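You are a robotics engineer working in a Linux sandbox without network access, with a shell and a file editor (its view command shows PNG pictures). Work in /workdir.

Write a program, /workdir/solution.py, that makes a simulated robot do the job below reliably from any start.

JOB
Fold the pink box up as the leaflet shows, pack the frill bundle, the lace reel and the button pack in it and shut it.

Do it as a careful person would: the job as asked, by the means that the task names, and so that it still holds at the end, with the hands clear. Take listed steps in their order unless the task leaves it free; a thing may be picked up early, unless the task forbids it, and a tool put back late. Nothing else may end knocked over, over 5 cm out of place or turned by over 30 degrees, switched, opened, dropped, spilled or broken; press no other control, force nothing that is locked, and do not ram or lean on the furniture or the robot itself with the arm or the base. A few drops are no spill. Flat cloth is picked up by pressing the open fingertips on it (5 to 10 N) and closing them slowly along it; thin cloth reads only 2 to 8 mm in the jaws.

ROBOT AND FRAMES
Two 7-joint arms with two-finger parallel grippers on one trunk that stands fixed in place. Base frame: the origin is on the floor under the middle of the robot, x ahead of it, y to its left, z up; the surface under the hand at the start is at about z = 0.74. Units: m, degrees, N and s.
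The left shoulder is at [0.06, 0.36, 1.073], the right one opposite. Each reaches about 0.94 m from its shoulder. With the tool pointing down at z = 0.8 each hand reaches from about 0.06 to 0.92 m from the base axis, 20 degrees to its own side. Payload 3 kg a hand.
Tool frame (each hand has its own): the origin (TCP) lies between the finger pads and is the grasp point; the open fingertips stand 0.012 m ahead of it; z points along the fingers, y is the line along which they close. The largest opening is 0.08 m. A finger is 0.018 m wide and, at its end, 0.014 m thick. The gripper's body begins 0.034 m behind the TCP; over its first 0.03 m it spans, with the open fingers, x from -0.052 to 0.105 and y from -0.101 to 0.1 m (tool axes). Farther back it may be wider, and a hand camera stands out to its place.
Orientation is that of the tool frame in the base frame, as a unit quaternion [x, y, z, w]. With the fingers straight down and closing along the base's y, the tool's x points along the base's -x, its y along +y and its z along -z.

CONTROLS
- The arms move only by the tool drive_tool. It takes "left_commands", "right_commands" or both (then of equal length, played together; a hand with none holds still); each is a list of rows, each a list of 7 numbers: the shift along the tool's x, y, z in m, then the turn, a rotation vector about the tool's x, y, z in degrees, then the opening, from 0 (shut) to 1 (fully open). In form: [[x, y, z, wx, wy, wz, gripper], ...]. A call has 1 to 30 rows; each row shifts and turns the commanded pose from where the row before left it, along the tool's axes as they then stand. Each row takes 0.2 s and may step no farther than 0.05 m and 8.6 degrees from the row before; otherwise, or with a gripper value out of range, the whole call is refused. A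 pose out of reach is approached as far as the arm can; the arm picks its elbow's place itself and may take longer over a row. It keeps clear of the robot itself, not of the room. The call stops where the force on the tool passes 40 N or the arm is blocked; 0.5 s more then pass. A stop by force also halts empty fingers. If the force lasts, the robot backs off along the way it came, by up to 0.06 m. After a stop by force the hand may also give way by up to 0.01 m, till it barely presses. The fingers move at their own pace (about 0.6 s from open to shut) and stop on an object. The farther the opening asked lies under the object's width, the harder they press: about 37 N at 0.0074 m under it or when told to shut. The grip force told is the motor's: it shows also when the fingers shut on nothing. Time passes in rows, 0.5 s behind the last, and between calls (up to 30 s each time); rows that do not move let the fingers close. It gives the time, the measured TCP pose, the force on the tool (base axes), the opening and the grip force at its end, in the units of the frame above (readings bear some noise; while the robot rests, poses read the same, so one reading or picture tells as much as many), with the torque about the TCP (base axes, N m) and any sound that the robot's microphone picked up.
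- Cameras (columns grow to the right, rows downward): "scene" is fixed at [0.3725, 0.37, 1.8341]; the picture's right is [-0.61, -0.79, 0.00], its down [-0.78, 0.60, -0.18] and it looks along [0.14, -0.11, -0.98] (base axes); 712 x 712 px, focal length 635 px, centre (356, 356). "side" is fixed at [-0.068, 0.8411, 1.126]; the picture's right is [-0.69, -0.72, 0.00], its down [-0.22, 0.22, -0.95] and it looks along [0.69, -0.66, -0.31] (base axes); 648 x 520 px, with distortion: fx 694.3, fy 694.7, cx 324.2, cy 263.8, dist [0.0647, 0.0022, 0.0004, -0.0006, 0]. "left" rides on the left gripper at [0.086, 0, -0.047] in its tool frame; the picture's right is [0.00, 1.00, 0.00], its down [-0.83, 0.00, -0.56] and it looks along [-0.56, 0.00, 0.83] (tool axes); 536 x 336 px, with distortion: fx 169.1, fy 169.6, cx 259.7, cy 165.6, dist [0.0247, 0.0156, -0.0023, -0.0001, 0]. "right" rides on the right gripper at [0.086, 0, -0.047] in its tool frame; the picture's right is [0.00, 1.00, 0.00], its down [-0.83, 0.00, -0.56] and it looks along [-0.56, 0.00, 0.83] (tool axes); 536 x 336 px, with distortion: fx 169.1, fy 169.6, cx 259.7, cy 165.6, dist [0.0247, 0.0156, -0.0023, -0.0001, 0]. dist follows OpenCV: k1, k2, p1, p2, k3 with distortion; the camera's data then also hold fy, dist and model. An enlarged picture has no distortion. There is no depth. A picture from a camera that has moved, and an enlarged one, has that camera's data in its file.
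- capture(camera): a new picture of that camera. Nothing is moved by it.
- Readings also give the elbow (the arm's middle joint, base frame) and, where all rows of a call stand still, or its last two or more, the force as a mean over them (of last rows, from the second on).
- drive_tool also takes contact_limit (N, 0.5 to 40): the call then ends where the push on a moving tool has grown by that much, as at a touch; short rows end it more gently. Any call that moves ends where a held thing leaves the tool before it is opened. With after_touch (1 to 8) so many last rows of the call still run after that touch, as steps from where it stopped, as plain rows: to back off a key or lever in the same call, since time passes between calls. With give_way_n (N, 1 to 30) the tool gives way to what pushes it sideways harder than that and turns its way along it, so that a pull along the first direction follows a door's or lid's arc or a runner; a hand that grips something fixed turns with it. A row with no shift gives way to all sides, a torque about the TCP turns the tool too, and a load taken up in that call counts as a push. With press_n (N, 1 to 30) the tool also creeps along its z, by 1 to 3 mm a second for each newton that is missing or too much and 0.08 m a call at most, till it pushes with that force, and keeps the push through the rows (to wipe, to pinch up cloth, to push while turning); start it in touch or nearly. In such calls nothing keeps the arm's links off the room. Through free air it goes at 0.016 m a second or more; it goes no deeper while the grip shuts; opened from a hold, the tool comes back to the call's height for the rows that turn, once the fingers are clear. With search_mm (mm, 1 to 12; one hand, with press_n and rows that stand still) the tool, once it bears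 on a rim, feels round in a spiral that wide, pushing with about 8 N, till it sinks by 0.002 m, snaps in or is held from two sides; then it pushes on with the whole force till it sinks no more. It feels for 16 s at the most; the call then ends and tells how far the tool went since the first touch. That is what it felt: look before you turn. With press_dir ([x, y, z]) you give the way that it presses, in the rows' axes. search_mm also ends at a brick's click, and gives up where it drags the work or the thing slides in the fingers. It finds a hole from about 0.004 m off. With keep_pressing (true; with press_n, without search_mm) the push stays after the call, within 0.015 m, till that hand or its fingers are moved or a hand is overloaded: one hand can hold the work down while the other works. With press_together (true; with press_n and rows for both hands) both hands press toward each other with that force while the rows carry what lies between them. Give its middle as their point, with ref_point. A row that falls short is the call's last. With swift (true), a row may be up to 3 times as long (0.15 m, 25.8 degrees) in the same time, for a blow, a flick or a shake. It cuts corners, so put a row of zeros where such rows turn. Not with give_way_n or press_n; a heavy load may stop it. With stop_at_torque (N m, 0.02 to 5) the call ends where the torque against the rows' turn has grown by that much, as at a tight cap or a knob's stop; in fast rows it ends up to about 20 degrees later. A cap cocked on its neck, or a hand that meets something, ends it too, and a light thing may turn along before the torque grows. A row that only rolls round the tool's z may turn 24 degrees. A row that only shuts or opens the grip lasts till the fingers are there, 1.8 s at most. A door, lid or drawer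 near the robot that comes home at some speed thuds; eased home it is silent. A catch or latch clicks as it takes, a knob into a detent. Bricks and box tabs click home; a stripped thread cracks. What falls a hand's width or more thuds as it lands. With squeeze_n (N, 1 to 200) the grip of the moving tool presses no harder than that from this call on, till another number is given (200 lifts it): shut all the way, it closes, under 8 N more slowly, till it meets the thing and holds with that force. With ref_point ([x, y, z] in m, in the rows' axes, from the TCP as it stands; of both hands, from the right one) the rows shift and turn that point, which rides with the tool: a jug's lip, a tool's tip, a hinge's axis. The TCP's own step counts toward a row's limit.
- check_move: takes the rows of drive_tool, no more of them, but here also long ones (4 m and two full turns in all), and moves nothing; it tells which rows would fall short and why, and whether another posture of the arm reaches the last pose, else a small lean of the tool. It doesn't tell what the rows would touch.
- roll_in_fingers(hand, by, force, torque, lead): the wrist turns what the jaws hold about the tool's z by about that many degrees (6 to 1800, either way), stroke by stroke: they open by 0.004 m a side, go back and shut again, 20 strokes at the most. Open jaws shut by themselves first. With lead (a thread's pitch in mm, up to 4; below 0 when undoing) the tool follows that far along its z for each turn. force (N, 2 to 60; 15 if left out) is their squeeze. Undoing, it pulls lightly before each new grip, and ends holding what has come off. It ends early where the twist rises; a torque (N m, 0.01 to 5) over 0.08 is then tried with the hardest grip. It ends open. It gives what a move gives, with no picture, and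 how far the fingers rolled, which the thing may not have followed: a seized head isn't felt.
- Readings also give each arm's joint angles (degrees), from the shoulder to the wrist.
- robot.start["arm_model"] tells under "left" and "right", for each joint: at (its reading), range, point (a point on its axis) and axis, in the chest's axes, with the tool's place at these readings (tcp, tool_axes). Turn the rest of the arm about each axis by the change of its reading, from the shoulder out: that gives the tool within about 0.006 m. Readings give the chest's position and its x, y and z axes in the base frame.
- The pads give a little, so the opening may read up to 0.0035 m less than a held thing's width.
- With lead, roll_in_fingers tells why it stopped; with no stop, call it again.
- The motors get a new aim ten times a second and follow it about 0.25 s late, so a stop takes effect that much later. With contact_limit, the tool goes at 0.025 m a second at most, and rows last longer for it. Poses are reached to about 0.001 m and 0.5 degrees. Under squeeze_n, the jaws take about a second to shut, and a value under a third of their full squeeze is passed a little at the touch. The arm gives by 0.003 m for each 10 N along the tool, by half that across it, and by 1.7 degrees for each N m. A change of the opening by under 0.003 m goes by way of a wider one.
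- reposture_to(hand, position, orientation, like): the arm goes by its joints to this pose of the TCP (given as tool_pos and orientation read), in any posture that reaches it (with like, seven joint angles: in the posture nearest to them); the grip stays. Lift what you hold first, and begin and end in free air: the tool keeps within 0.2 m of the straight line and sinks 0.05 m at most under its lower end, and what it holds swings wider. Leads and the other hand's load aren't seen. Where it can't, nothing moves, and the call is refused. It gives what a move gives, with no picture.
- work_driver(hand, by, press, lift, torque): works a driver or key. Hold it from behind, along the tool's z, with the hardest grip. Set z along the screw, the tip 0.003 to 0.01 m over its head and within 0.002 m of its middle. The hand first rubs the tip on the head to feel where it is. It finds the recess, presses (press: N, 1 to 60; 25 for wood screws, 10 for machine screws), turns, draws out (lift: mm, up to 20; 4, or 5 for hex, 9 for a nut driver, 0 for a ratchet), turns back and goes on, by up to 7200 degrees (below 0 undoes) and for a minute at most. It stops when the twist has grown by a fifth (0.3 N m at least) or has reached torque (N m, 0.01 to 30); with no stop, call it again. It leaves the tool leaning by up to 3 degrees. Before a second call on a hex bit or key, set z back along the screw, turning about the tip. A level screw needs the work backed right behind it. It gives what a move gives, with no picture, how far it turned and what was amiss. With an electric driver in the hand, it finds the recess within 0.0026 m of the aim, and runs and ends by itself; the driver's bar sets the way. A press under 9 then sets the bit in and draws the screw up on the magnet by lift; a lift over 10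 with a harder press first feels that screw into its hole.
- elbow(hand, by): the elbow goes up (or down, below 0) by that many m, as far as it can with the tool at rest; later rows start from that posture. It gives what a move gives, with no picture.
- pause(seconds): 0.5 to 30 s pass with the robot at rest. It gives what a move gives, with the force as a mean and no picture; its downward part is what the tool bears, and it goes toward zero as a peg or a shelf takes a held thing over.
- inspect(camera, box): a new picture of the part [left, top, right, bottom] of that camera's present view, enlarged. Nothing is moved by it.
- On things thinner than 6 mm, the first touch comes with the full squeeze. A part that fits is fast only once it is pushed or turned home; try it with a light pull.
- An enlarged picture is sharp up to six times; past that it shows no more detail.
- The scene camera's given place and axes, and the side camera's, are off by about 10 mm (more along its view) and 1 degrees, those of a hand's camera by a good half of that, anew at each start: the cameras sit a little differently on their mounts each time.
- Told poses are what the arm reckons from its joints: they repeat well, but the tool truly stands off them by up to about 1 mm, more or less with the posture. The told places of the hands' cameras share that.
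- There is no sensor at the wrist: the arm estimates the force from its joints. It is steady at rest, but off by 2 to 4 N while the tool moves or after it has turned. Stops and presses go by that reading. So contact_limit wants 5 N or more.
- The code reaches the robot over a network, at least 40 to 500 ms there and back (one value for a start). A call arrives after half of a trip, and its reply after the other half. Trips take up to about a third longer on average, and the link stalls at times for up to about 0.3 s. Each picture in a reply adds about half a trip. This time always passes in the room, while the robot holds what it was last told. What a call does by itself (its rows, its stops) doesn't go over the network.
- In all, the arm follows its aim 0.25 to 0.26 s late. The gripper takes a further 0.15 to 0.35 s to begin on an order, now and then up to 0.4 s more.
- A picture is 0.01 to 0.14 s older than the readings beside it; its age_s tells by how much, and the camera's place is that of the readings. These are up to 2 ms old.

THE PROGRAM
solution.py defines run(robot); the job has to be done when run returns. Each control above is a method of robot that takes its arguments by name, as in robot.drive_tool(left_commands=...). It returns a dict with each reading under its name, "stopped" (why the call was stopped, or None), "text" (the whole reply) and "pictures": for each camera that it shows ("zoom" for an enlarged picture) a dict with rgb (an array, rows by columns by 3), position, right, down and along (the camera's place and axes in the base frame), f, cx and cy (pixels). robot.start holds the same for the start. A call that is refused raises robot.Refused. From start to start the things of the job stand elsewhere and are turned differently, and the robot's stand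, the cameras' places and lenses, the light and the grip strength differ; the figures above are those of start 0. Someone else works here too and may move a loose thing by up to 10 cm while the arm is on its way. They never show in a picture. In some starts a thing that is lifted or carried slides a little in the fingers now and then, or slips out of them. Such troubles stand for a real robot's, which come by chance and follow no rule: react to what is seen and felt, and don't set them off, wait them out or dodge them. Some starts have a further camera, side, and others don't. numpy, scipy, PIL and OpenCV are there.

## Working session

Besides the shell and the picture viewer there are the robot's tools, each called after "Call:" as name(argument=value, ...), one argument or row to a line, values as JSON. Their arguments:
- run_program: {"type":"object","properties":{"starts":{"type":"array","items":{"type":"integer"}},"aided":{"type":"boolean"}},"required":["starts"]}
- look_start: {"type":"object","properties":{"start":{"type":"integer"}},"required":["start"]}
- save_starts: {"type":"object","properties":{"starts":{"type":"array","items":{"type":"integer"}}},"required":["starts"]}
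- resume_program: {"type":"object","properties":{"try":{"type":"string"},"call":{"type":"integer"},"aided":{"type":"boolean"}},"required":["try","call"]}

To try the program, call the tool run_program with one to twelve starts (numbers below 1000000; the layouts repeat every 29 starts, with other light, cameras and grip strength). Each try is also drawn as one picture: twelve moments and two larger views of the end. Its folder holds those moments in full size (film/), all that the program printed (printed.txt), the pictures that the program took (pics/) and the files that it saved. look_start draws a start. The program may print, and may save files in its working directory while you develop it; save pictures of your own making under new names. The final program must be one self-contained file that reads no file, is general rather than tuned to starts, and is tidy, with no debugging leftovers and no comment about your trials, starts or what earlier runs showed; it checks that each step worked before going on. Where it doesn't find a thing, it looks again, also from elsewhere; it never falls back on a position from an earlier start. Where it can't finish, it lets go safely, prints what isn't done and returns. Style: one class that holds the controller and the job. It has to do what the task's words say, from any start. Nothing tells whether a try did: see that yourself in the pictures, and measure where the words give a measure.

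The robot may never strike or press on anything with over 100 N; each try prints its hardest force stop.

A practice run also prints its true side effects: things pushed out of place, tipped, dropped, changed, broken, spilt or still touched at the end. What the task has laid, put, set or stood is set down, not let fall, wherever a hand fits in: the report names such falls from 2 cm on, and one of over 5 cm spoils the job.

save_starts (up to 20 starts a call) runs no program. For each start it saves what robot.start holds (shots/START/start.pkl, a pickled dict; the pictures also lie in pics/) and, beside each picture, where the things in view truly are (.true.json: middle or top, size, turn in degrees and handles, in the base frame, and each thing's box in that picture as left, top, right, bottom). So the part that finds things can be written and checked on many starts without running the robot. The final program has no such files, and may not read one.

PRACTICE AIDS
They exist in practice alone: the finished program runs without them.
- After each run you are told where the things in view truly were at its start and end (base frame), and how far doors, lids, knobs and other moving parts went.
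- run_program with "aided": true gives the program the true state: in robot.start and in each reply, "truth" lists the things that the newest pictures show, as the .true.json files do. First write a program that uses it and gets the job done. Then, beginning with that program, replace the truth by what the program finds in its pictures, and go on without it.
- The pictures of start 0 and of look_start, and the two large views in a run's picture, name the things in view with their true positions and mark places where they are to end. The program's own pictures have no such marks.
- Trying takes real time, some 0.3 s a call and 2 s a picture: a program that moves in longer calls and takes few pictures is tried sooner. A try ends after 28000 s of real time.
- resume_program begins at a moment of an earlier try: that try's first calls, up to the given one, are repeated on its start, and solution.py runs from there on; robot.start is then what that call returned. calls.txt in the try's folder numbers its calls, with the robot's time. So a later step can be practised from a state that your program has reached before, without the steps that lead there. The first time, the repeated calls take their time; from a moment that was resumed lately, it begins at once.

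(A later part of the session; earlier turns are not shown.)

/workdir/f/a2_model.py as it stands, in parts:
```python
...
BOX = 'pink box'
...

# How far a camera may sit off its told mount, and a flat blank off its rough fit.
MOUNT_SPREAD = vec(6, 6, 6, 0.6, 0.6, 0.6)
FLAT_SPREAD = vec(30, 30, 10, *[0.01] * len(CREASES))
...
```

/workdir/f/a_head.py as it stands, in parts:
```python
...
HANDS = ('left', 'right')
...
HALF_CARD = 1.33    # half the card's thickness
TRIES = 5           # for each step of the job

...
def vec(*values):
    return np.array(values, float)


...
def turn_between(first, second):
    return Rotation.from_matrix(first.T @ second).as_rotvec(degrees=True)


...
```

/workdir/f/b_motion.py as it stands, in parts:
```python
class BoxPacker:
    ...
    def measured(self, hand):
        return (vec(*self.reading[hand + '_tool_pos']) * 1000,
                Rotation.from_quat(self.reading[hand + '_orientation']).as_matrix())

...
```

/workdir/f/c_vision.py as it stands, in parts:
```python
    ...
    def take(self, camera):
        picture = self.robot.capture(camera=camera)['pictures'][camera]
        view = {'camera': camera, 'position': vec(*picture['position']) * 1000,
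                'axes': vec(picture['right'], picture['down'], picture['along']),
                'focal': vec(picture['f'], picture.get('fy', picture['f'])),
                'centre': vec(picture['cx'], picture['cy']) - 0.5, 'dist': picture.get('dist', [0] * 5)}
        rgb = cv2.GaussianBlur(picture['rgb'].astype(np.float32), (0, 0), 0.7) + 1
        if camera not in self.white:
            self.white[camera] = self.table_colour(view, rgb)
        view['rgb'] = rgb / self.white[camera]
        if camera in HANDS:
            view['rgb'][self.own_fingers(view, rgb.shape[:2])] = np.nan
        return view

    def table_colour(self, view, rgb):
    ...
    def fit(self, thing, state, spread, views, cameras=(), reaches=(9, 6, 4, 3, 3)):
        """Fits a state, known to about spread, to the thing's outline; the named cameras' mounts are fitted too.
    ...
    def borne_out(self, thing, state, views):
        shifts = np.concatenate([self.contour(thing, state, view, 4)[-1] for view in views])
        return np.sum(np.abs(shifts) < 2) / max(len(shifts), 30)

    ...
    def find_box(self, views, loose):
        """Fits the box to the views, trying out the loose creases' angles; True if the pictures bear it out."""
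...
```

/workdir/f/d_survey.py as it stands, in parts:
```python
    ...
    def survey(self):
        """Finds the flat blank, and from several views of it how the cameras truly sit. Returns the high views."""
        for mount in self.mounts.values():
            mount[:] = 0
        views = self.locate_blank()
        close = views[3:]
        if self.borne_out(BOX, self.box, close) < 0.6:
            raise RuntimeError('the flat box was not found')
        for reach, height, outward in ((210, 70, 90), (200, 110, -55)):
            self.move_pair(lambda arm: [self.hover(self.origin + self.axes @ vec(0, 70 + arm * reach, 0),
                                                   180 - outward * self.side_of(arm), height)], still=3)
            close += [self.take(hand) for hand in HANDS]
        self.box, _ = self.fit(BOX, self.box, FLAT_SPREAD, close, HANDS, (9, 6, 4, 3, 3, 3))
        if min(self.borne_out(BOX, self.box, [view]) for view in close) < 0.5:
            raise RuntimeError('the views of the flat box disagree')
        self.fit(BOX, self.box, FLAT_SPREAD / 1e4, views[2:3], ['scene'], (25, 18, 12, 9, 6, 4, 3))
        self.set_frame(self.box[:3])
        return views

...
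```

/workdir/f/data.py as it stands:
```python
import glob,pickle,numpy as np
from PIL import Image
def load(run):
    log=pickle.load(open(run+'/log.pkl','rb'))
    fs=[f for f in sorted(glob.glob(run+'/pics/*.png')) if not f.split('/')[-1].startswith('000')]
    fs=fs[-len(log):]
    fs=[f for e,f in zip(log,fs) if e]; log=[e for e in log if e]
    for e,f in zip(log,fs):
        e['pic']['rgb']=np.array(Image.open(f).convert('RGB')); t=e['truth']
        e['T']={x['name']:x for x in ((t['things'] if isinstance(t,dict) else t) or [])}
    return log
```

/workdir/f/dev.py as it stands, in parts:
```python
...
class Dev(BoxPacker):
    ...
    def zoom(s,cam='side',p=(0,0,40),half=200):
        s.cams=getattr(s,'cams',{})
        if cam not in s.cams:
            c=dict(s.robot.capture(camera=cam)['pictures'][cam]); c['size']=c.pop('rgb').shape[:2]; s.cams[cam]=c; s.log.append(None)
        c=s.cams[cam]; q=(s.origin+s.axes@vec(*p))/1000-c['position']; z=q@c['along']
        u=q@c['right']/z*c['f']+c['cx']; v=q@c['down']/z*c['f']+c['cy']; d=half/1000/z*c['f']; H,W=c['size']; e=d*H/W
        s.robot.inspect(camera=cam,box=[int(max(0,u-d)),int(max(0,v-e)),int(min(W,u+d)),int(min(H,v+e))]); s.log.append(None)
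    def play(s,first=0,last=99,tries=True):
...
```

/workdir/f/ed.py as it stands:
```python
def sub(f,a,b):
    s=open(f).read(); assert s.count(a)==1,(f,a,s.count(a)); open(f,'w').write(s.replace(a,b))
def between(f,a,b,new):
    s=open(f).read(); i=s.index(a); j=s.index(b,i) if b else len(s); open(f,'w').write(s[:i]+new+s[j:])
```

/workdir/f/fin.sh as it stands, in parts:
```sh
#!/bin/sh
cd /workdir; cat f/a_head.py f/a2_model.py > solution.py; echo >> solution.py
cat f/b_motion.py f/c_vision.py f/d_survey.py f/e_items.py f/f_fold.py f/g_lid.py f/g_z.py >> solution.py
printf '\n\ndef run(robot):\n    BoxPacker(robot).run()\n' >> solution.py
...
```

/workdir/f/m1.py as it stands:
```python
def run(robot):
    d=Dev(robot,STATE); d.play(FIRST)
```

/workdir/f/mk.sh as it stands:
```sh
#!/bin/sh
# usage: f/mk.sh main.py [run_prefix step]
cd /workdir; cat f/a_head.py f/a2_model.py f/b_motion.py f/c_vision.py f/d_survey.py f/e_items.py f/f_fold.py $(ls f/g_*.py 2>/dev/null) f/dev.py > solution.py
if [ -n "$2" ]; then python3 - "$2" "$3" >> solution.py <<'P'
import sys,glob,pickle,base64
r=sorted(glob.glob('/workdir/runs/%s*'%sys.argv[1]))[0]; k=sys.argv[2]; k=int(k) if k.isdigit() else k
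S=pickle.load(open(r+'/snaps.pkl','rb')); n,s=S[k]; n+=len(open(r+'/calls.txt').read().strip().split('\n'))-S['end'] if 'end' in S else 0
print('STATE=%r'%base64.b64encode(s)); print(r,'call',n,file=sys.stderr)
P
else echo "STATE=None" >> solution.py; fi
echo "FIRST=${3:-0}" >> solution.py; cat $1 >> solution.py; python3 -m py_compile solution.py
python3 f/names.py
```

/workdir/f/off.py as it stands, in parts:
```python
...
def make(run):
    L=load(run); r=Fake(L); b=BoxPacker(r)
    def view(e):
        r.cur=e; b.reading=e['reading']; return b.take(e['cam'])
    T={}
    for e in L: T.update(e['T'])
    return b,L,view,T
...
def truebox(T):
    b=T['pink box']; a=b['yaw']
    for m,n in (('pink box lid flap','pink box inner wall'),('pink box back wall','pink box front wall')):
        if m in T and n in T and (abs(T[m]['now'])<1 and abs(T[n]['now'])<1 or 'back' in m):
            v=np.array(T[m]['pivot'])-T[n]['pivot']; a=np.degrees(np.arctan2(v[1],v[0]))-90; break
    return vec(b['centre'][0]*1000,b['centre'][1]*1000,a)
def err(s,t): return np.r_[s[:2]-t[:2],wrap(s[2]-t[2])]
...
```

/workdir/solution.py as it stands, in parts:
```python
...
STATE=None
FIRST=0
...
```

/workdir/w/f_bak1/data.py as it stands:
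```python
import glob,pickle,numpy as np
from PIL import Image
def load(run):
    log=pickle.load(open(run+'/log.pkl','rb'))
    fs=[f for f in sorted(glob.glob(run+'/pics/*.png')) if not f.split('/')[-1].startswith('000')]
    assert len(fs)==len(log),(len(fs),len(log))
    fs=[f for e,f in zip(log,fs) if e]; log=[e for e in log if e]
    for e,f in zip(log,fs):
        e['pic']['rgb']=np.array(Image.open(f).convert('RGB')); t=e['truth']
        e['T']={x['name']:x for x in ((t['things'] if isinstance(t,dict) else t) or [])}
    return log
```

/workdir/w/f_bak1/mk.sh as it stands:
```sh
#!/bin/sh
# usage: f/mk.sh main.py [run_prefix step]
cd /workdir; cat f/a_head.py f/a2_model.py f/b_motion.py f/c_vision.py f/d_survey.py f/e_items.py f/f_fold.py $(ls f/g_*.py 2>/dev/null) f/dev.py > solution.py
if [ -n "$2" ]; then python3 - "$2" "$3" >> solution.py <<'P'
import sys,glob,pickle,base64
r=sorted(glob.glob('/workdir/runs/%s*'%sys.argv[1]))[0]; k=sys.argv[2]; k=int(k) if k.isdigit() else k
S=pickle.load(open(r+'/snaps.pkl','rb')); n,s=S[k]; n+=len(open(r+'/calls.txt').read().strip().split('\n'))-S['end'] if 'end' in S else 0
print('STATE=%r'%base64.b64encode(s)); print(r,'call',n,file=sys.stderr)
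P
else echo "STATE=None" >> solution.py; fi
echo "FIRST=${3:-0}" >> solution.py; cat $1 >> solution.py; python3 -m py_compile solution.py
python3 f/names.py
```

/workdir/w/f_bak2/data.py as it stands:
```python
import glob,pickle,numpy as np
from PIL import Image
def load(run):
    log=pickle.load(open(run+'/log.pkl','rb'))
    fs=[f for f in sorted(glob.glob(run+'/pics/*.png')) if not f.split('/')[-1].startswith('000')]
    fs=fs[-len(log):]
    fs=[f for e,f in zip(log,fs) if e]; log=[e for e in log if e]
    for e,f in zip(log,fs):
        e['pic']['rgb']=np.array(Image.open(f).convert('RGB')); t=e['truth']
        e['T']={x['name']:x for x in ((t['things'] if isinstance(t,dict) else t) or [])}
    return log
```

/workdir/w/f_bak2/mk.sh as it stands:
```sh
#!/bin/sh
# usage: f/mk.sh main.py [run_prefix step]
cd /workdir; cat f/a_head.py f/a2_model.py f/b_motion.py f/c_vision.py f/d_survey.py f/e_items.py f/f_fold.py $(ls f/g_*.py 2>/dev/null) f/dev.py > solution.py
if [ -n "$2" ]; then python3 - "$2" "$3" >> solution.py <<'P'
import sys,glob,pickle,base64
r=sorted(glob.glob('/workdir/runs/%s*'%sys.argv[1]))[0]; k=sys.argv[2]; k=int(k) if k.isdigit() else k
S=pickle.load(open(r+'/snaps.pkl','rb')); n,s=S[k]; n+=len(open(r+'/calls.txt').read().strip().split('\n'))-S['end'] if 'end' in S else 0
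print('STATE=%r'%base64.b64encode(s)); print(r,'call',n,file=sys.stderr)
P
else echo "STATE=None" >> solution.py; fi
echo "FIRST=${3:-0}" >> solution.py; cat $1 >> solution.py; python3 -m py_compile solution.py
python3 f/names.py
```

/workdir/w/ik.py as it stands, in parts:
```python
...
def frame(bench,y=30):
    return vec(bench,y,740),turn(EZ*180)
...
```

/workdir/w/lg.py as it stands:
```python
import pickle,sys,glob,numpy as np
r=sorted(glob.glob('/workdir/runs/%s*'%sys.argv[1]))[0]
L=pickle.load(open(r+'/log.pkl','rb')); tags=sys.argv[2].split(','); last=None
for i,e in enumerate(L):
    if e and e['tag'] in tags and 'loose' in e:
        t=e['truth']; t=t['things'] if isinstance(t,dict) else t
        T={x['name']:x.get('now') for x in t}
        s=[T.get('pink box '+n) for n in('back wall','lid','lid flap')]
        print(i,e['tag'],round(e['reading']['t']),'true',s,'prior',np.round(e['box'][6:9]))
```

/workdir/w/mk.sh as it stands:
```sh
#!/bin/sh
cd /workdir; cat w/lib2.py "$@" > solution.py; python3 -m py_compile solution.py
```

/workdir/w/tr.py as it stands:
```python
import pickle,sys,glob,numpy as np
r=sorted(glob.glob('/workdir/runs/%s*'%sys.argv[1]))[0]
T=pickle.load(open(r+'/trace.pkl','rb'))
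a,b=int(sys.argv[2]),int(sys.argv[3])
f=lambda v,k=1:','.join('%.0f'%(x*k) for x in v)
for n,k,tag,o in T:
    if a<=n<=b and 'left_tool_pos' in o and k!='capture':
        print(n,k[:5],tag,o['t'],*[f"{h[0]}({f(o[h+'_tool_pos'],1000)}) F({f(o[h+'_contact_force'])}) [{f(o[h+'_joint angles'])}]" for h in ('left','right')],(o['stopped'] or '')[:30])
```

```bash
cd /workdir/f; cat > t17.py <<'E'
from off import *
import sys
N=np.column_stack([(0,1,0),(-.83,0,-.56),(-.56,0,.83)])
for r in sys.argv[1:]:
  L=pickle.load(open('/workdir/runs/'+r+'/log.pkl','rb'))
  print(r)
  for i,e in enumerate(L[:46]):
    if not e or e['cam']=='scene': continue
    cam=e['cam']
    p=vec(*e['reading'][cam+'_tool_pos'])*1000; R=Rotation.from_quat(e['reading'][cam+'_orientation']).as_matrix()
    A=np.column_stack([e['pic'][k] for k in('right','down','along')])
    U,_,W=np.linalg.svd(R@N); U2,_,W2=np.linalg.svd(A)
    if cam=='left' or i<12: print('  ',i,cam[0],round(e['reading']['t']),p,vec(*e['pic']['position'])*1000-p-R@vec(85.8,0,-47.2),np.round(turn_between(U@W,U2@W2),2).tolist())
E
python3 t17.py 107_start70 107_start80 | cut -c1-120; python3 - <<'E'
import pickle
T=pickle.load(open('/workdir/runs/107_start70/trace.pkl','rb'))
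for x in T[:4]: print(x[0],x[1],{k:v for k,v in x[3].items() if 'pos' in k or k=='t'})
E
```

```text
107_start70
   0 l 3 [ 423.5  449.2 1041.8] [ 2.  -0.7 -0. ] [-0.21, -0.0, 0.01]
   1 r 3 [ 422.8 -450.2 1041.6] [ 0.2 -0.   0.1] [-0.32, -0.01, 0.09]
   3 l 7 [485.2 219.8 982.4] [ 1.7 -0.8 -0.4] [-0.34, 0.08, 0.13]
   4 r 7 [ 484.9 -160.5  982.1] [-0.1  0.   0. ] [-0.34, -0.05, 0.13]
   5 l 11 [525.7 199.8 952.2] [ 1.6 -0.7 -0.1] [-0.16, 0.07, 0.08]
   6 r 11 [ 524.9 -140.1  952. ] [-0.  -0.2  0.1] [-0.25, -0.15, -0.07]
   7 l 14 [527.5 254.9 821.7] [ 1.9 -0.7 -0.2] [-0.16, 0.08, 0.09]
   8 r 14 [ 532.5 -165.4  822.2] [ 0.  -0.  -0.1] [-0.25, -0.04, 0.01]
   9 l 19 [528.4 244.6 861.9] [ 1.9 -0.5 -0.2] [-0.22, -0.1, 0.01]
   10 r 19 [ 531.8 -155.4  862. ] [ 0.1 -0.3  0.1] [-0.26, 0.09, 0.03]
   11 l 25 [375.  331.9 881.9] [ 2.  -0.8 -0.5] [-0.3, 0.01, 0.04]
   12 l 27 [374.4 331.1 813.9] [ 2.1 -0.6 -0.3] [-0.31, -0.0, 0.04]
   13 l 48 [ 423.2  450.2 1041.5] [ 2.  -0.8 -0.4] [-0.31, 0.07, 0.09]
   17 l 72 [ 422.8  450.  1041.6] [ 1.9 -0.8 -0.4] [-0.32, 0.07, 0.09]
   21 l 99 [ 422.8  449.9 1041.7] [ 1.9 -0.8 -0.5] [-0.32, 0.07, 0.1]
   23 l 104 [526.6 305.2 951.8] [ 1.8 -0.8 -0.4] [-0.13, 0.06, 0.05]
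   25 l 125 [479.8 220.4 951.9] [ 1.8 -1.  -0.5] [-0.18, 0.08, 0.03]
   27 l 171 [480.8 219.8 951.9] [ 1.8 -0.6 -0.6] [-0.2, 0.1, 0.05]
   29 l 217 [478.5 220.9 951.8] [ 2.  -1.  -0.1] [-0.14, 0.04, 0.22]
   31 l 252 [484.2 220.  951.8] [ 2.3 -0.3 -0.2] [-0.17, 0.09, 0.04]
   33 l 283 [483.9 220.5 951.8] [ 1.9 -0.8 -0.3] [-0.15, 0.06, 0.08]
   35 l 306 [485.5 220.4 952.2] [ 1.9 -0.8 -0.4] [-0.17, 0.06, 0.01]
   37 l 331 [488.2 220.8 951.6] [ 2.1 -0.6 -0.2] [-0.11, -0.02, 0.1]
   39 l 355 [492.5 222.  952.1] [ 1.8 -0.9 -0.2] [-0.13, 0.03, 0.07]
   41 l 380 [495.6 220.9 952.2] [ 2.  -0.7 -0.5] [-0.22, 0.07, 0.08]
   43 l 422 [499.  220.5 951.3] [ 2.2 -1.3 -0.3] [-0.15, -0.01, 0.04]
   45 l 442 [479.6 390.1 952.3] [ 2.  -0.3 -0.4] [-0.14, 0.1, 0.06]
107_start80
   0 l 3 [ 423.2  450.2 1041.8] [-0.  -2.7 -0.6] [-0.17, 0.03, -0.04]
   1 r 3 [ 422.6 -449.7 1042.2] [ 0.1  0.1 -0.2] [-0.19, 0.0, 0.01]
   3 l 7 [459.8 234.8 982.3] [ 0.  -2.5 -0.4] [-0.24, 0.06, -0.03]
   4 r 7 [ 460.  -144.8  982. ] [-0.   0.1  0.1] [-0.2, 0.05, 0.06]
   5 l 11 [500.  215.3 952.4] [-0.1 -2.8 -0.5] [-0.11, -0.01, -0.09]
   6 r 11 [ 499.9 -125.6  951.7] [-0.1 -0.2  0.1] [-0.26, 0.0, 0.0]
   7 l 14 [500.  224.4 822. ] [-0.2 -2.3 -0.3] [-0.11, -0.02, -0.11]
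   8 r 14 [ 550.8 -193.   821.8] [-0.4  0.2  0.7] [-0.24, -0.01, -0.01]
   9 l 20 [501.2 214.3 862. ] [-0.1 -2.4 -0. ] [-0.21, 0.08, 0.06]
   10 r 20 [ 549.5 -183.2  862.4] [-0.3 -0.1  0.1] [-0.19, 0.03, -0.06]
   11 l 29 [ 423.5  450.5 1042.1] [-0.2 -2.7 -0.5] [-0.1, 0.06, 0.04]
   14 l 33 [445.7 233.6 981.9] [-0.2 -2.6 -0.1] [-0.25, 0.03, 0.03]
   16 l 37 [485.4 213.6 952.3] [-0.2 -2.6 -0.7] [-0.18, -0.04, -0.07]
   18 l 41 [499.8 224.5 822.2] [-0.2 -2.5 -0.5] [-0.19, 0.05, 0.01]
   20 l 46 [501.4 214.3 862.3] [-0.1 -2.2 -0.4] [-0.2, 0.0, 0.02]
   22 l 56 [ 422.8  450.4 1041.5] [ 0.3 -2.3 -0.5] [-0.16, 0.05, 0.01]
   25 l 60 [445.6 233.7 982.1] [-0.1 -2.6 -0.7] [-0.23, 0.05, 0.04]
   27 l 64 [486.1 213.5 951.7] [-0.4 -2.6 -0.3] [-0.28, -0.02, -0.02]
   29 l 67 [499.2 224.6 821.4] [-0.2 -2.4 -0.4] [-0.15, -0.01, -0.02]
   31 l 73 [500.7 214.8 862. ] [-0.2 -2.5 -0.5] [-0.28, 0.05, 0.01]
   33 l 82 [ 422.8  449.8 1041.7] [-0.1 -2.3 -0.3] [-0.2, 0.05, 0.01]
   36 l 86 [460.  234.3 982.3] [-0.2 -2.5 -0.3] [-0.15, 0.09, -0.0]
   38 l 90 [500.2 214.7 952.3] [-0.2 -2.4 -0.4] [-0.08, 0.02, -0.03]
   40 l 94 [500.5 224.1 821.8] [-0.3 -2.5 -0.2] [-0.09, -0.01, -0.04]
   42 l 99 [501.  214.7 862. ] [-0.  -2.6 -0.5] [-0.22, 0.05, -0.04]
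   44 l 108 [ 423.7  449.  1042.1] [-0.3 -2.4 -0.5] [-0.22, 0.01, -0.01]
1 drive_tool {'t': 2.8, 'left_tool_pos': [0.4235, 0.4492, 1.0418], 'right_tool_pos': [0.4228, -0.4502, 1.0416]}
2 capture {}
3 capture {}
4 capture {}
```

```bash
cd /workdir/f; cat > e.py <<'E'
from ed import *
sub('c_vision.py',"""        rgb = cv2.GaussianBlur(picture""","""        if camera in HANDS:
            position, axes = self.measured(camera)
            view['position'] = position + axes @ HAND_CAMERA
        rgb = cv2.GaussianBlur(picture""")
sub('a_head.py',"TRIES = 5 ","TRIES = 5 ")
sub('a2_model.py',"# How far a camera may sit","# A hand camera's place in its tool frame.\nHAND_CAMERA = vec(86, 0, -47)\n\n# How far a camera may sit")
E
python3 e.py; cat > t18.py <<'E'
from off import *
import sys
from multiprocessing import Pool
def study(run):
  b,L,view,T=make('/workdir/runs/'+run)
  b.hand=L[10]['hand']; T={}
  for e in L[:11]: T.update(e['T'])
  t=truebox(T)
  V=[view(e) for e in L[0:11]]
  close=V[3:]
  b.box=L[10]['box'].copy(); b.mounts={c:m.copy() for c,m in L[10]['mounts'].items()}
  b.box,_=b.fit(BOX,b.box,FLAT_SPREAD,close,HANDS,(9,6,4,3,3,3))
  out=f"{run} {err(b.box,t)} {np.array([b.borne_out(BOX,b.box,[v])*100 for v in close]).round().astype(int)}"
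  E=[]
  for i,e in enumerate(L):
    if 'loose' in e and e['tag'] in('raise_back_wall','pack','roll_front') and L[i-1]['cam']=='left' and e['cam']=='right' and 'loose' not in L[i-1]:
        b.box=e['box'].copy(); b.find_box([view(L[i-1]),view(e)],e['loose']); T=dict(L[i-1]['T'],**e['T'])
        E.append(b.box[:2]-np.multiply(T['pink box']['centre'][:2],1000))
  return out+(f' later {np.mean(E,axis=0)} max {np.abs(E).max(axis=0)}' if E else '')
import os
runs=[r for r in sorted(os.listdir('/workdir/runs')) if r[:3] in('104','105','107')]
for o in Pool(os.cpu_count()).imap(study,runs): print(o)
E
nproc; time python3 t18.py
```

```text
2
104_start67 [-0.4 -0.7  0. ] [ 98  97  98  99  99  98  97 100] later [ 1.9 -0.3] max [2.8 1.1]
104_start73 [-0.4  1.4 -0.1] [ 99  99 100  97  99  80 100  95] later [ 0.8 -0. ] max [1.8 1.3]
104_start75 [ 0.1 -2.   0.1] [ 98  99  98  99 100  70  85 100] later [ 0.  -1.6] max [0.7 2.4]
104_start78 [ 0.4 -1.2 -0. ] [ 98 100  96 100  73  76  80  99] later [-0.  -0.1] max [0.9 1.8]
105_start59 [ 0.2 -0.1  0.1] [ 98  99  97  99 100 100  98 100] later [1.2 0.4] max [1.6 1.3]
105_start61 [-0.2 -1.9  0. ] [ 98  99  97  99  99 100  92 100] later [ 1.3 -1.2] max [2.2 2.1]
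105_start62 [ 0.1 -0.5 -0.1] [ 96 100  96  99  66 100  88 100] later [ 0.3 -0.3] max [0.8 2. ]
105_start63 [ 0.1 -0.7 -0.1] [99 99 97 98 87 99 95 99] later [ 1.1 -0.1] max [2.1 1.4]
105_start65 [-0.  -0.8  0.1] [ 98  99  97  99  99  65  85 100] later [ 0.5 -0.2] max [1.8 2.1]
105_start68 [-0.8 -1.5  0. ] [ 98  99  97  99 100 100  91  99] later [ 1.4 -0.3] max [2.2 1.7]
107_start69 [ 0.5 -0.5  0. ] [ 99  99  97  99 100  99  98 100] later [1.8 0.2] max [2.8 1.1]
107_start70 [ 1.  -1.4 -0.2] [ 99  99  97  98  99 100  95  99] later [ 1.9 -0.6] max [2.8 2.2]
107_start72 [-0.1 -1.5  0.1] [ 98  98  97  98  99  99  95 100] later [ 1.2 -0.9] max [1.9 1.9]
107_start74 [ 0.3 -1.  -0.1] [ 98  99  97  99 100  61  89  99] later [ 0.7 -0.3] max [1.3 1.7]
107_start77 [ 1.4 -1.  -0.1] [ 98 100  97 100  99 100  90  95] later [ 1.3 -0.3] max [2.  1.4]
107_start79 [ 0.1 -1.7 -0.1] [ 99 100  98  99  99  64  81  98] later [ 0.6 -0.9] max [1.8 1.4]
107_start80 [-0.6 -1.3  0.1] [ 99  98  98  98 100  82  91  99]
real	0m32.224s
user	1m2.238s
sys	0m0.511s
```

```bash
cd /workdir/f; cat > e.py <<'E'
from ed import *
sub('d_survey.py',"for view in close) < 0.5:","for view in close) < 0.35:")
E
python3 e.py; cd ..; cut -c1-260 runs/107_start79/printed.txt | head -40; echo; cut -c1-260 runs/107_start70/printed.txt | head -30; f/mk.sh f/m1.py 107_start79 20; f/mk.sh f/m1.py 107_start70 20;  f/mk.sh f/m1.py 107_start70 11; for r in runs/10[457]*; do echo -n "$r "; python3 w/lg.py ${r#runs/} fold_back_and_flap,raise_back_wall,shut | awk '{printf "%s %s%s%s | ",substr($2,1,5),$5,$6,$7}'; echo; done
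```

```text
0; 1;  l? l? l? l? l? l?2; 3; 4; 5; 6; 7; 8; 9; 10; 11; 12; 13; 14; 15; 16; 17; 18; 19; 20;   look 0.93 e[-0.6  1.1  0. ] bw=47/75 lid=61/54 fl=88/29 
Trying again, as the lid did not stay shut.
  look 0.98 e[-0.2  1.   0.1] bw=50/75 fl=88/29 
  STOP 508: F(0,-75,61) F(4,-6,16) g69.9 L(-11,16,176) F(-1,11,8) g50.8 fw=90 wt=81 iw=98 bw=52 lid=62 fl=50 sF=89 wF=88 eFf=90 eFb=87 sN=89 wN=88 eNf=90 eNb=87 |-1,-0 y0 t2
    ['right hand out of reach, approached as far as the arm can: row 8 (row 8: the arm would meet the other arm; short by 0.004 m and 1.0 degrees)']
Trying again, as a pose is out of reach.
  strayed 510 left [ 0.2 -1.2 -5.1] [-0.2 -0.   0. ]
  strayed 510 right [-1.4  4.4 -7.4] [ 0.7 -0.1  0.6]
  look 0.94 e[ 0.5  0.7 -0.4] fl=88/38 
  STOP 519: F(-1,-76,61) F(2,-8,14) g69.9 L(-12,15,175) F(3,15,16) g51.0 fl=54 |-2,-0 y1 t2
    ['right hand out of reach, approached as far as the arm can: row 7 (row 7: the arm would meet the other arm; short by 0.008 m and 2.0 degrees)']
Trying again, as a pose is out of reach.
  strayed 521 left [-1.  -2.1 -5.8] [0. 0. 0.]
  strayed 521 right [-1.3  4.6 -8.3] [ 0.8 -0.3  0.5]
  look 0.96 e[-0.1  0.2 -0. ] fl=88/38 wF=96/87 
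  look 0.95 e[-0.4 -6.3 -0.2] bw=48/38 fl=88/38 BAD
  STOP 541: F(1,-73,56) F(1,-3,-1) g69.9 L(-13,13,179) F(0,8,21) g49.4 bw=38 lid=88 fl=51 |-1,-49 y1 t0
    ['right hand out of reach, approached as far as the arm can: row 9 (row 9: the arm would meet the other arm; short by 0.01 m and 3.0 degrees)']
Trying again, as a pose is out of reach.
  strayed 543 right [-2.7  2.1 -9.5] [ 0.9 -0.3 -0.1]
  look 0.76 e[  1.5 -24.2   0.2] fw=51/90 wt=95/82 iw=114/97 bw=62/25 lid=30/50 fl=88/38 wF=101/86 BAD
  look 0.75 e[  1.2 -27.6   0.4] fw=45/90 wt=96/82 iw=115/97 bw=64/23 lid=30/49 fl=88/38 wF=99/86 BAD
  STOP 563: F(0,-73,55) F(1,-3,-3) g69.9 L(-10,8,180) F(-1,2,0) g50.5 bw=23 lid=76 fl=60 eFb=82 eNb=81 |1,-28 y-0 t0
    ['right hand out of reach, approached as far as the arm can: row 13 (row 13: the arm would meet the other arm; short by 0.008 m and 2.0 degrees)']
FAILED a pose is out of reach
t 1155.1 calls 566 49 fl=38 |1,-28 y-0 t0

0; 1; 2; 3; 4; 5; 6; 7; 8; 9; 10; 11;    248 ['row 13 (row 13: the arm would meet the other arm; short by 0.007 m and 1.0 degrees)']
12;   look 0.99 e[ 3.2 -1.1 -0.5] wt=67/81 fl=75/61 wF=32/32 wN=-4/0 BAD
13;   look 0.99 e[ 3.3 -1.5 -0.3] wt=67/81 fl=69/61 wF=37/32 wN=30/28 BAD
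14;   look 0.99 e[ 3.2 -0.2 -0.4] wt=67/81 wF=91/88 wN=26/28 BAD
15; 16; 17;   look 0.99 e[ 3.8 -1.1 -0.4] wt=70/81 BAD
  look 1.00 e[ 3.7  0.4 -0.2] wt=71/81 BAD
  look 1.00 e[ 3.3 -0.4 -0.4] wt=72/81 BAD
18;   look 1.00 e[ 3.3 -0.5 -0.4]  BAD
19;   look 1.00 e[ 3.6 -1.9 -0.5]  BAD
  look 0.99 e[ 3.9 -0.6 -0.5]  BAD
20;   STOP 447: F(-1,-74,62) F(1,-3,15) g69.7 L(-10,8,181) F(0,1,3) g50.3 fw=90 wt=81 iw=98 bw=20 lid=58 fl=61 sF=89 wF=88 eFf=90 eFb=82 sN=89 wN=87 eNf=90 eNb=81 |2,-2 y0 t0
    ['right hand out of reach, approached as far as the arm can: row 25 (row 25: the arm would meet the other arm; short by 0.006 m and 2.0 degrees)']
Trying again, as a pose is out of reach.
  strayed 449 left [-1.3 -0.5 -5.5] [ 0.  -0.   0.2]
  settle 1 [1.1 2.6] [1.1 0.9]
  STOP 469: F(0,-74,62) F(0,-4,17) g69.7 L(-10,7,180) F(-1,-2,2) g50.0 bw=25 |1,-0 y0 t0
    ['right hand out of reach, approached as far as the arm can: row 25 (row 25: the arm would meet the other arm; short by 0.008 m and 2.0 degrees)']
Trying again, as a pose is out of reach.
  strayed 471 left [-0.2 -0.4 -6.4] [ 0.1 -0.5  0.5]
  STOP 490: F(0,-74,62) F(0,-2,12) g69.7 L(-10,5,179) F(-1,-1,0) g49.6 bw=29 lid=54 |1,-0 y0 t0
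    ['right hand out of reach, approached as far as the arm can: row 25 (row 25: the arm would meet the other arm; short by 0.008 m and 2.0 degrees)']
Trying again, as a pose is out of reach.
  strayed 492 left [ 0.1 -0.4 -5.4] [-0.3  0.2  0.2]
  look 0.95 e[ 2.8 -0.6 -0.8] fw=113/90 wt=69/81 bw=29/41 
  STOP 511: F(0,-74,62) F(1,-1,15) g70.0 L(-10,7,180) F(-1,-2,1) g49.6 eNb=83 |2,-1 y0 t0
    ['right hand out of reach, approached as far as the arm can: row 25 (row 25: the arm would meet the other arm; short by 0.009 m and 3.0 degrees)']
Trying again, as a pose is out of reach.
  strayed 513 left [-0.4  0.2 -6.5] [-0.1 -0.1  0.1]
  look 0.96 e[ 2.1 -1.1 -0.3] fw=104/90 wt=69/81 bw=31/45 
  STOP 523: F(-1,-73,62) F(0,0,15) g70.0 L(-10,8,179) F(-1,-1,1) g50.0 bw=32 |2,-1 y0 t0
runs/104_start67 fold_ [-0.0,0.0,0.2] | fold_ [8.1,5.7,61.5] | raise [None,8.3,61.2] | shut [None,7.8,61.2] | shut [None,93.0,86.8] | 
runs/104_start73 fold_ [-0.2,0.1,0.2] | fold_ [10.2,3.8,61.7] | raise [None,4.8,59.9] | shut [None,4.7,59.8] | shut [None,92.7,87.1] | 
runs/104_start75 fold_ [-0.0,0.0,0.2] | fold_ [9.8,3.5,61.9] | raise [None,5.1,61.7] | shut [None,4.5,61.6] | shut [None,92.9,86.9] | 
runs/104_start78 fold_ [-0.0,0.0,0.3] | fold_ [7.1,5.2,62.2] | raise [None,10.6,62.1] | shut [None,10.0,62.1] | shut [None,10.8,62.0] | shut [None,93.0,86.7] | 
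runs/105_start59 fold_ [-0.0,0.0,0.1] | fold_ [8.3,3.3,61.5] | raise [None,5.4,61.2] | shut [None,4.9,61.2] | shut [None,93.1,86.6] | 
runs/105_start61 fold_ [-0.1,0.1,0.2] | fold_ [1.7,10.3,61.2] | raise [None,21.0,61.2] | shut [None,20.5,61.2] | shut [None,92.7,87.0] | 
runs/105_start62 fold_ [0.0,-0.0,0.2] | fold_ [7.8,5.3,61.6] | raise [None,7.7,61.4] | shut [None,7.3,61.3] | shut [None,92.9,86.9] | 
runs/105_start63 fold_ [-0.0,0.0,0.1] | fold_ [11.6,-0.5,62.0] | raise [None,0.1,61.8] | shut [None,-0.2,61.8] | shut [None,92.9,86.9] | 
runs/105_start65 fold_ [-0.0,0.0,0.2] | fold_ [6.7,6.7,61.9] | raise [None,9.5,61.9] | shut [None,9.0,61.9] | shut [None,92.9,86.9] | 
runs/105_start68 fold_ [-0.0,0.0,0.1] | fold_ [6.8,5.5,61.4] | raise [None,8.7,61.3] | shut [None,8.4,61.2] | shut [None,92.7,87.1] | 
runs/107_start69 fold_ [-0.0,0.0,0.2] | fold_ [11.6,-0.6,62.0] | raise [None,0.1,61.7] | shut [None,-0.2,61.7] | shut [None,93.1,86.7] | 
runs/107_start70 fold_ [-0.0,0.0,0.1] | fold_ [2.2,11.3,61.7] | raise [None,26.2,61.1] | shut [None,25.5,61.0] | shut [None,28.5,61.2] | shut [None,27.7,61.2] | shut [None,28.9,61.4] | shut [None,28.8,61.4] | shut [None,28.9,61.5] | shut [None,28.8,61.5] | shut [None,29.0,61.4] | 
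runs/107_start72 fold_ [-0.1,0.1,0.1] | fold_ [4.3,7.8,61.5] | raise [None,12.1,61.5] | shut [None,11.6,61.5] | shut [None,92.8,86.9] | 
runs/107_start74 fold_ [-0.1,0.0,0.2] | fold_ [6.9,5.8,62.0] | raise [None,8.2,61.8] | shut [None,7.9,61.7] | shut [None,93.1,86.7] | 
runs/107_start77 fold_ [-0.1,0.1,0.2] | fold_ [6.6,5.4,61.7] | raise [None,7.4,61.5] | shut [None,6.9,61.5] | shut [None,93.0,86.8] | 
runs/107_start79 fold_ [0.0,-0.0,0.1] | fold_ [7.8,3.1,61.2] | raise [None,4.6,60.9] | shut [None,4.3,60.9] | shut [None,53.8,28.9] | shut [None,53.8,28.9] | shut [None,54.2,38.1] | shut [None,54.2,38.1] | shut [None,51.2,37.9] | shut [None,50.1,38.0] | shut [None,49.4,38.0] | 
runs/107_start80 /workdir/runs/107_start79 call 457
/workdir/runs/107_start70 call 429
/workdir/runs/107_start70 call 228
```

```bash
cd /workdir; cat > f/m2.py <<'E'
class Split(Dev):
    verbose=True
    def take(s,camera):
        v=super().take(camera)
        if camera in HANDS and OLD: v['position']=vec(*s.robot.last['pictures'][camera]['position'])*1000
        return v
    def move(s,arm,*path,**kw):
        if len(path)>8:
            for i in range(0,len(path),3): super().move(arm,*path[i:i+3],**kw)
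        else: super().move(arm,*path,**kw)
OLD=True
def run(robot):
    d=Split(robot,STATE); d.play(FIRST,FIRST+1,False)
E
f/mk.sh f/m2.py 107_start70 11; ls runs | grep 107_start70
```

```text
107_start70/workdir/runs/107_start70 call 228
```

Call:
resume_program(
  try="107_start70",
  call=228,
  aided=true,
)

```text
start 70: the program ran to its end; ended at 492 s after 42 calls; force stops 0; side effects: none; picture: runs/108_start70/film.png
truly, at the start (base frame, m): pink box middle [0.527, 0.117, 0.741], turned -179.0 degrees; frill bundle middle [0.369, 0.333, 0.75], turned -104.0 degrees; pink box inside top [0.527, 0.115, 0.743], turned -179.0 degrees; lace reel middle [0.513, -0.315, 0.75], turned 19.0 degrees; button pack middle [0.411, -0.267, 0.75], turned -13.0 degrees; pink box inner wall middle [0.524, 0.284, 0.741], turned to -0.0 degrees (shut 90.0, open 0.0); pink box wall top middle [0.524, 0.255, 0.741], turned to -0.0 degrees (shut 90.0, open 0.0); pink box left front ear middle [0.653, 0.227, 0.741], turned to -0.0 degrees (shut 90.0, open 0.0); pink box front wall middle [0.525, 0.225, 0.741], turned to -0.0 degrees (shut 90.0, open 0.0); pink box left lid wing middle [0.649, -0.095, 0.741], turned to 0.0 degrees (shut 90.0, open 0.0); pink box lid flap middle [0.533, -0.193, 0.741], turned to 0.0 degrees (shut 90.0, open 0.0); pink box left side middle [0.655, 0.119, 0.741], turned to 0.0 degrees (shut 90.0, open 0.0); pink box right front ear middle [0.397, 0.222, 0.741], turned to -0.0 degrees (shut 90.0, open 0.0); box leaflet middle [0.803, 0.022, 0.873], turned -88.0 degrees; pink box lid middle [0.531, -0.094, 0.741], turned to 0.0 degrees (shut 90.0, open 0.0); yellow t-shirt middle [0.722, -0.444, 0.748], its own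 corners (two of the hem, then the upper outer ends) [[0.788, -0.323, 0.742], [0.781, -0.324, 0.756], [0.859, -0.424, 0.749], [0.868, -0.435, 0.75]], the middle of its top edge [0.626, -0.346, 0.763], 32% lying open
truly, at the end (base frame, m): pink box middle [0.481, 0.202, 0.741], turned 180.0 degrees; frill bundle middle [0.429, 0.394, 0.75], turned -179.0 degrees; pink box inside top [0.481, 0.2, 0.743], turned 180.0 degrees; lace reel middle [0.519, -0.38, 0.75], turned 19.0 degrees; button pack middle [0.431, -0.396, 0.75], turned 91.0 degrees; pink box lid flap middle [0.48, -0.088, 0.799], turned to 61.7 degrees (shut 90.0, open 0.0); pink box wall top middle [0.481, 0.28, 0.795], turned to 80.6 degrees (shut 90.0, open 0.0); pink box lid middle [0.48, -0.008, 0.761], turned to 9.0 degrees (shut 90.0, open 0.0); pink box front wall middle [0.481, 0.284, 0.768], turned to 89.5 degrees (shut 90.0, open 0.0); pink box inner wall middle [0.481, 0.277, 0.77], turned to 98.5 degrees (shut 90.0, open 0.0); pink box left front ear middle [0.553, 0.28, 0.768], turned to 89.6 degrees (shut 90.0, open 0.0); pink box right front ear middle [0.408, 0.28, 0.769], turned to 89.8 degrees (shut 90.0, open 0.0); pink box left lid wing middle [0.598, -0.011, 0.762], turned to 0.2 degrees (shut 90.0, open 0.0); pink box right lid wing middle [0.363, -0.011, 0.762], turned to 0.2 degrees (shut 90.0, open 0.0); pink box back wall middle [0.481, 0.094, 0.743], turned to 3.5 degrees (shut 90.0, open 0.0); pink box right back ear middle [0.408, 0.119, 0.769], turned to 81.0 degrees (shut 90.0, open 0.0)
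truly, parts that move: pink box inner wall turns from 90 (shut) to 0 (open) degrees: -0 at the start, -0 to 108.4 on the way, 98.5 at the end; pink box wall top turns from 90 (shut) to 0 (open) degrees: -0 at the start, -0 to 97.8 on the way, 80.6 at the end; pink box left front ear turns from 90 (shut) to 0 (open) degrees: -0 at the start, -25.7 to 143.4 on the way, 89.6 at the end; pink box front wall turns from 90 (shut) to 0 (open) degrees: -0 at the start, -0 to 90.3 on the way, 89.5 at the end; pink box left lid wing turns from 90 (shut) to 0 (open) degrees: 0 at the start, 0 to 0.2 on the way, 0.2 at the end; pink box lid flap turns from 90 (shut) to 0 (open) degrees: 0 at the start, 0 to 107 on the way, 61.7 at the end; pink box left side turns from 90 (shut) to 0 (open) degrees: 0 at the start, -0.1 to 145.6 on the way, 89.7 at the end; pink box right front ear turns from 90 (shut) to 0 (open) degrees: -0 at the start, -22.8 to 141.7 on the way, 89.8 at the end
(-2,1,-3) g79.9  |1,-2 y0 t0
  8: F(0,-190,200) F(2,4,1) g79.9 L(0,260,199) F(0,1,0) g79.9  |1,-2 y0 t0
  settle 2 [0.5 1. ] [0.8 0.8]
  look 1.00 e[ 2.5 -1.6 -0.3] wt=66/81 
  13: F(-102,-48,72) F(2,1,2) g43.9 L(0,261,200) F(0,1,-0) g79.9  |2,-2 y0 t0
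  14: F(-101,-48,37) F(3,2,0) g43.9 L(0,261,200) F(0,1,0) g79.9  |2,-2 y0 t0
  15: F(-101,-48,37) F(3,2,0) g2.7 L(0,261,200) F(0,1,0) g79.9  |1,-2 y-0 t0
  16: F(-102,-55,43) F(4,3,-0) g2.7 L(0,261,200) F(0,1,0) g79.9  |0,-4 y0 t10
  17: F(-102,-55,43) F(3,2,1) g2.7 L(30,325,92) F(-2,0,-2) g72.1  |0,-4 y0 t10
  18: F(-102,-55,43) F(2,3,1) g2.7 L(30,294,59) F(-2,0,-2) g72.1  |0,-4 y0 t10
  19: F(-102,-54,43) F(3,5,1) g2.7 L(30,292,59) F(-3,-3,-2) g2.7 fl=39 |0,-3 y0 t10
  20: F(-102,-48,38) F(4,4,2) g2.7 L(30,277,97) F(-2,-1,-4) g2.7 lid=11 fl=28 |0,-1 y0 t1
  21: F(-102,-48,38) F(2,2,1) g2.7 L(29,242,150) F(-1,1,-4) g2.7 lid=19 fl=21 |0,-1 y0 t2
  22: F(-102,-48,38) F(3,4,4) g2.7 L(29,198,187) F(-2,3,-5) g2.7 lid=33 fl=13 |1,0 y0 t3
  23: F(-101,-48,38) F(2,3,3) g2.7 L(30,147,211) F(-2,4,-3) g2.7 lid=30 fl=9 eFb=86 |1,-1 y0 t2
  24: F(-102,-48,38) F(3,2,3) g2.7 L(30,92,221) F(-1,4,-0) g2.7 fl=4 |0,-1 y0 t2
   25 ['row 1 (row 1: the arm would meet the other arm; short by 0.006 m and 1.0 degrees)']
  25: F(-102,-48,38) F(4,3,4) g2.7 L(30,80,221) F(0,4,-3) g2.7 bw=66 |0,-1 y0 t2
  27: F(-101,-48,38) F(3,4,2) g2.7 L(31,156,206) F(0,1,-3) g2.7 lid=25 fl=25 |0,-1 y0 t2
  28: F(-101,-48,38) F(3,3,1) g2.7 L(31,218,167) F(0,3,-1) g2.7 lid=20 fl=47 |0,-1 y0 t1
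  29: F(-102,-48,38) F(3,4,1) g2.7 L(30,263,109) F(-1,1,-3) g2.7 lid=13 fl=69 eFb=82 |0,-1 y0 t1
  30: F(-102,-47,38) F(3,5,1) g2.7 L(30,284,39) F(-2,0,-2) g2.7 lid=10 fl=91 |0,-1 y0 t1
  31: F(-101,-48,38) F(3,6,1) g2.7 L(31,285,15) F(-2,1,-0) g2.7 lid=4 fl=99 |0,-1 y0 t1
  32: F(-102,-48,38) F(2,5,0) g2.7 L(30,283,15) F(-2,2,-3) g2.7 bw=-4 fl=107 |0,-1 y0 t1
  34: F(-101,-48,38) F(3,5,1) g2.7 L(30,286,58) F(-3,-1,-5) g2.4 lid=9 fl=62 |0,-1 y0 t1
  35: F(-102,-48,38) F(2,3,0) g2.7 L(30,286,58) F(-3,1,-3) g29.6  |0,-2 y0 t1
  36: F(-102,-48,38) F(1,2,0) g2.7 L(31,310,151) F(-1,1,-5) g29.6 bw=4 |0,-2 y0 t1
  37: F(-101,-48,37) F(2,2,1) g29.6 L(31,310,151) F(-1,1,-4) g29.6  |0,-2 y0 t0
  38: F(-102,-48,113) F(3,4,0) g29.6 L(31,310,150) F(-1,2,-2) g29.6  |0,-2 y0 t0
  39: F(0,-190,201) F(4,4,0) g79.6 L(1,260,199) F(1,1,-0) g79.9  |0,-2 y0 t0
  settle 1 [0.7 1.2] [0.7 0.5]
  look 0.94 e[ 2.4 -0.7 -0.5] wt=66/81 bw=5/4 lid=6/9 fl=72/62 
t 491.9 calls 42  |2,-1 y1 t0
```

```bash
cd /workdir; ls runs/107_start79/pics | head -8; ls runs/107_start70/pics | head -8; python3 w/tr.py 107_start79 457 492 | cut -c1-200; cat > f/m2.py <<'E'
class Split(Dev):
    verbose=True
    def take(s,camera):
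        v=super().take(camera)
        if camera in HANDS and OLD: v['position']=vec(*s.robot.last['pictures'][camera]['position'])*1000
        return v
    def move_both(s,*a,**kw):
        super().move_both(*a,**kw)
        if s.tag=='shut' and s.snapping: s.zoom('side',(0,0,70),170)
    snapping=False
    def tuck_flap(s):
        s.zoom('side',(0,0,70),170); s.snapping=True; super().tuck_flap(); s.snapping=False
OLD=True
def run(robot):
    d=Split(robot,STATE); d.play(FIRST,FIRST+1,False)
E
f/mk.sh f/m2.py 107_start79 20
```

```text
000_left.json
000_left.png
000_right.json
000_right.png
000_scene.json
000_scene.png
000_side.json
000_side.png
000_left.json
000_left.png
000_right.json
000_right.png
000_scene.json
000_scene.png
000_side.json
000_side.png
458 drive 20 918.7 l(460,279,942) F(-0,1,-0) [21,-12,-10,153,-3,38,-76] r(424,-450,1042) F(0,-1,0) [-139,31,131,141,-24,77,8] 
459 drive 20 922.2 l(471,101,823) F(2,-2,-3) [30,17,2,140,-2,23,34] r(423,-451,1042) F(0,-1,1) [-139,32,131,141,-24,77,8] 
460 drive 20 923.7 l(471,100,789) F(2,-2,-3) [30,22,2,139,-2,19,34] r(423,-451,1042) F(-1,-1,1) [-139,32,131,141,-24,77,8] 
461 drive 20 925.1 l(471,100,790) F(2,-2,-2) [30,22,2,139,-2,19,34] r(423,-451,1042) F(-0,-1,1) [-139,32,131,141,-24,77,8] 
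462 drive 20 931.8 l(558,84,789) F(-0,0,-2) [16,32,12,122,-14,28,-17] r(423,-451,1042) F(-0,-0,-0) [-139,32,131,141,-24,77,8] 
463 drive 20 936.4 l(582,40,789) F(-0,1,-0) [12,38,19,112,-21,34,-45] r(423,-450,1042) F(-1,-0,-1) [-139,32,131,141,-24,77,8] 
464 drive 20 937.7 l(582,40,789) F(-1,0,-1) [12,38,19,112,-21,34,-45] r(423,-451,1042) F(-1,-0,-0) [-139,32,131,141,-24,77,8] 
465 drive 20 938.8 l(581,40,864) F(1,2,-1) [10,29,22,113,-17,40,-48] r(424,-451,1042) F(-1,-0,-1) [-139,32,131,141,-24,77,8] 
466 drive 20 942.5 l(480,220,952) F(-0,0,-0) [-5,-8,24,147,5,41,-75] r(480,-300,982) F(-4,2,-1) [-108,30,116,146,-34,53,-56] 
467 elbow 20 944.0 l(480,220,952) F(-0,1,-1) [-5,-8,24,147,5,41,-75] r(480,-300,982) F(-2,1,0) [-127,19,134,148,-19,48,-68] 
470 drive 20 947.2 l(478,110,820) F(-1,3,-2) [3,20,25,139,76,24,-136] r(480,-301,982) F(-2,2,-1) [-127,19,134,148,-19,48,-68] 
471 drive 20 949.6 l(479,110,811) F(-4,3,15) [2,22,25,139,77,23,-137] r(480,-301,982) F(-2,2,-1) [-127,19,134,148,-19,48,-68] 
472 drive 20 953.0 l(479,110,811) F(-5,2,17) [2,22,25,139,77,23,-137] r(493,-229,929) F(-1,-2,-2) [-121,-10,119,142,75,72,-56] 
473 drive 20 954.7 l(479,110,811) F(-5,3,16) [2,22,25,139,77,23,-137] r(492,-185,888) F(-1,-1,-1) [-122,-19,126,141,86,73,-60] 
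474 drive 20 959.1 l(479,110,811) F(-3,3,15) [2,22,25,139,77,23,-137] r(489,5,936) F(-0,-3,1) [-100,-14,135,132,76,40,-25] 
475 drive 20 960.7 l(479,110,817) F(-0,3,-2) [2,20,25,139,76,24,-136] r(489,5,936) F(0,-2,0) [-100,-14,135,132,76,40,-25] 
476 drive 20 962.4 l(476,274,875) F(-2,3,-3) [-10,4,13,148,58,41,-136] r(489,5,936) F(-0,-2,-0) [-100,-14,135,132,76,40,-25] 
477 drive 20 965.5 l(476,274,875) F(-1,2,-4) [-10,4,13,148,58,41,-136] r(488,90,851) F(-1,0,2) [-87,-47,129,104,37,55,25] 
478 drive 20 967.8 l(476,274,875) F(-1,3,-2) [-10,4,13,148,58,41,-136] r(488,73,871) F(-2,0,0) [-100,-30,140,122,93,44,-31] 
479 drive 20 969.8 l(476,274,875) F(-1,3,-2) [-10,4,13,148,58,41,-136] r(490,25,853) F(-0,0,1) [-102,-29,138,127,95,46,-38] 
480 drive 20 971.7 l(477,274,875) F(-1,3,-1) [-10,4,13,148,58,41,-136] r(489,35,847) F(-1,-2,0) [-91,-35,132,122,69,40,-10] 
481 drive 20 974.8 l(477,274,875) F(-1,4,-1) [-10,4,13,148,58,41,-136] r(491,-40,810) F(0,-1,0) [-105,-32,139,130,91,43,-40] 
482 drive 20 976.8 l(478,177,846) F(-2,3,-3) [-2,12,21,145,69,31,-135] r(490,-40,811) F(-0,-0,1) [-105,-32,139,130,91,43,-40] 
483 drive 20 980.5 l(478,113,824) F(-1,5,-2) [2,19,25,140,75,24,-135] r(490,-40,811) F(-0,-3,2) [-105,-32,138,130,91,43,-40] 
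484 drive 20 982.3 l(478,117,812) F(2,5,-7) [2,21,25,139,76,24,-137] r(490,-36,812) F(-3,-4,15) [-100,-33,136,129,82,39,-29] 
485 drive 20 984.2 l(477,156,854) F(-2,2,-3) [-1,11,22,144,70,30,-132] r(490,-35,807) F(1,-2,1) [-100,-34,136,128,82,39,-29] 
486 drive 20 985.8 l(477,157,854) F(-2,3,-2) [-1,11,22,144,70,30,-133] r(490,-31,804) F(-3,-1,7) [-95,-38,133,127,69,38,-15] 
487 drive 20 987.7 l(479,92,829) F(-2,1,-2) [4,19,26,139,75,23,-132] r(490,-31,803) F(-3,-2,8) [-95,-38,133,127,69,38,-15] 
488 drive 20 989.9 l(479,91,815) F(-6,2,12) [4,22,26,138,77,22,-135] r(490,-32,802) F(-0,-2,3) [-95,-38,133,126,69,38,-15] 
489 pause 20 998.6 l(479,92,815) F(-4,3,11) [4,22,26,138,77,22,-135] r(491,-32,802) F(0,-1,3) [-95,-38,133,126,69,38,-14] 
490 drive 20 1000.7 l(479,92,815) F(-5,3,11) [4,22,26,137,77,22,-135] r(490,-51,861) F(0,-0,-1) [-88,-29,124,131,59,39,-9] 
491 drive 20 1002.8 l(478,147,894) F(-2,2,-2) [-1,4,22,145,65,34,-125] r(490,-52,861) F(1,-3,1) [-88,-29,124,131,59,39,-10] 
492 pause 20 1008.6 l(478,147,895) F(-2,2,-2) [-1,4,22,145,65,34,-125] r(490,-51,861) F(1,-2,2) [-88,-29,124,131,59,39,-10] /workdir/runs/107_start79 call 457
```

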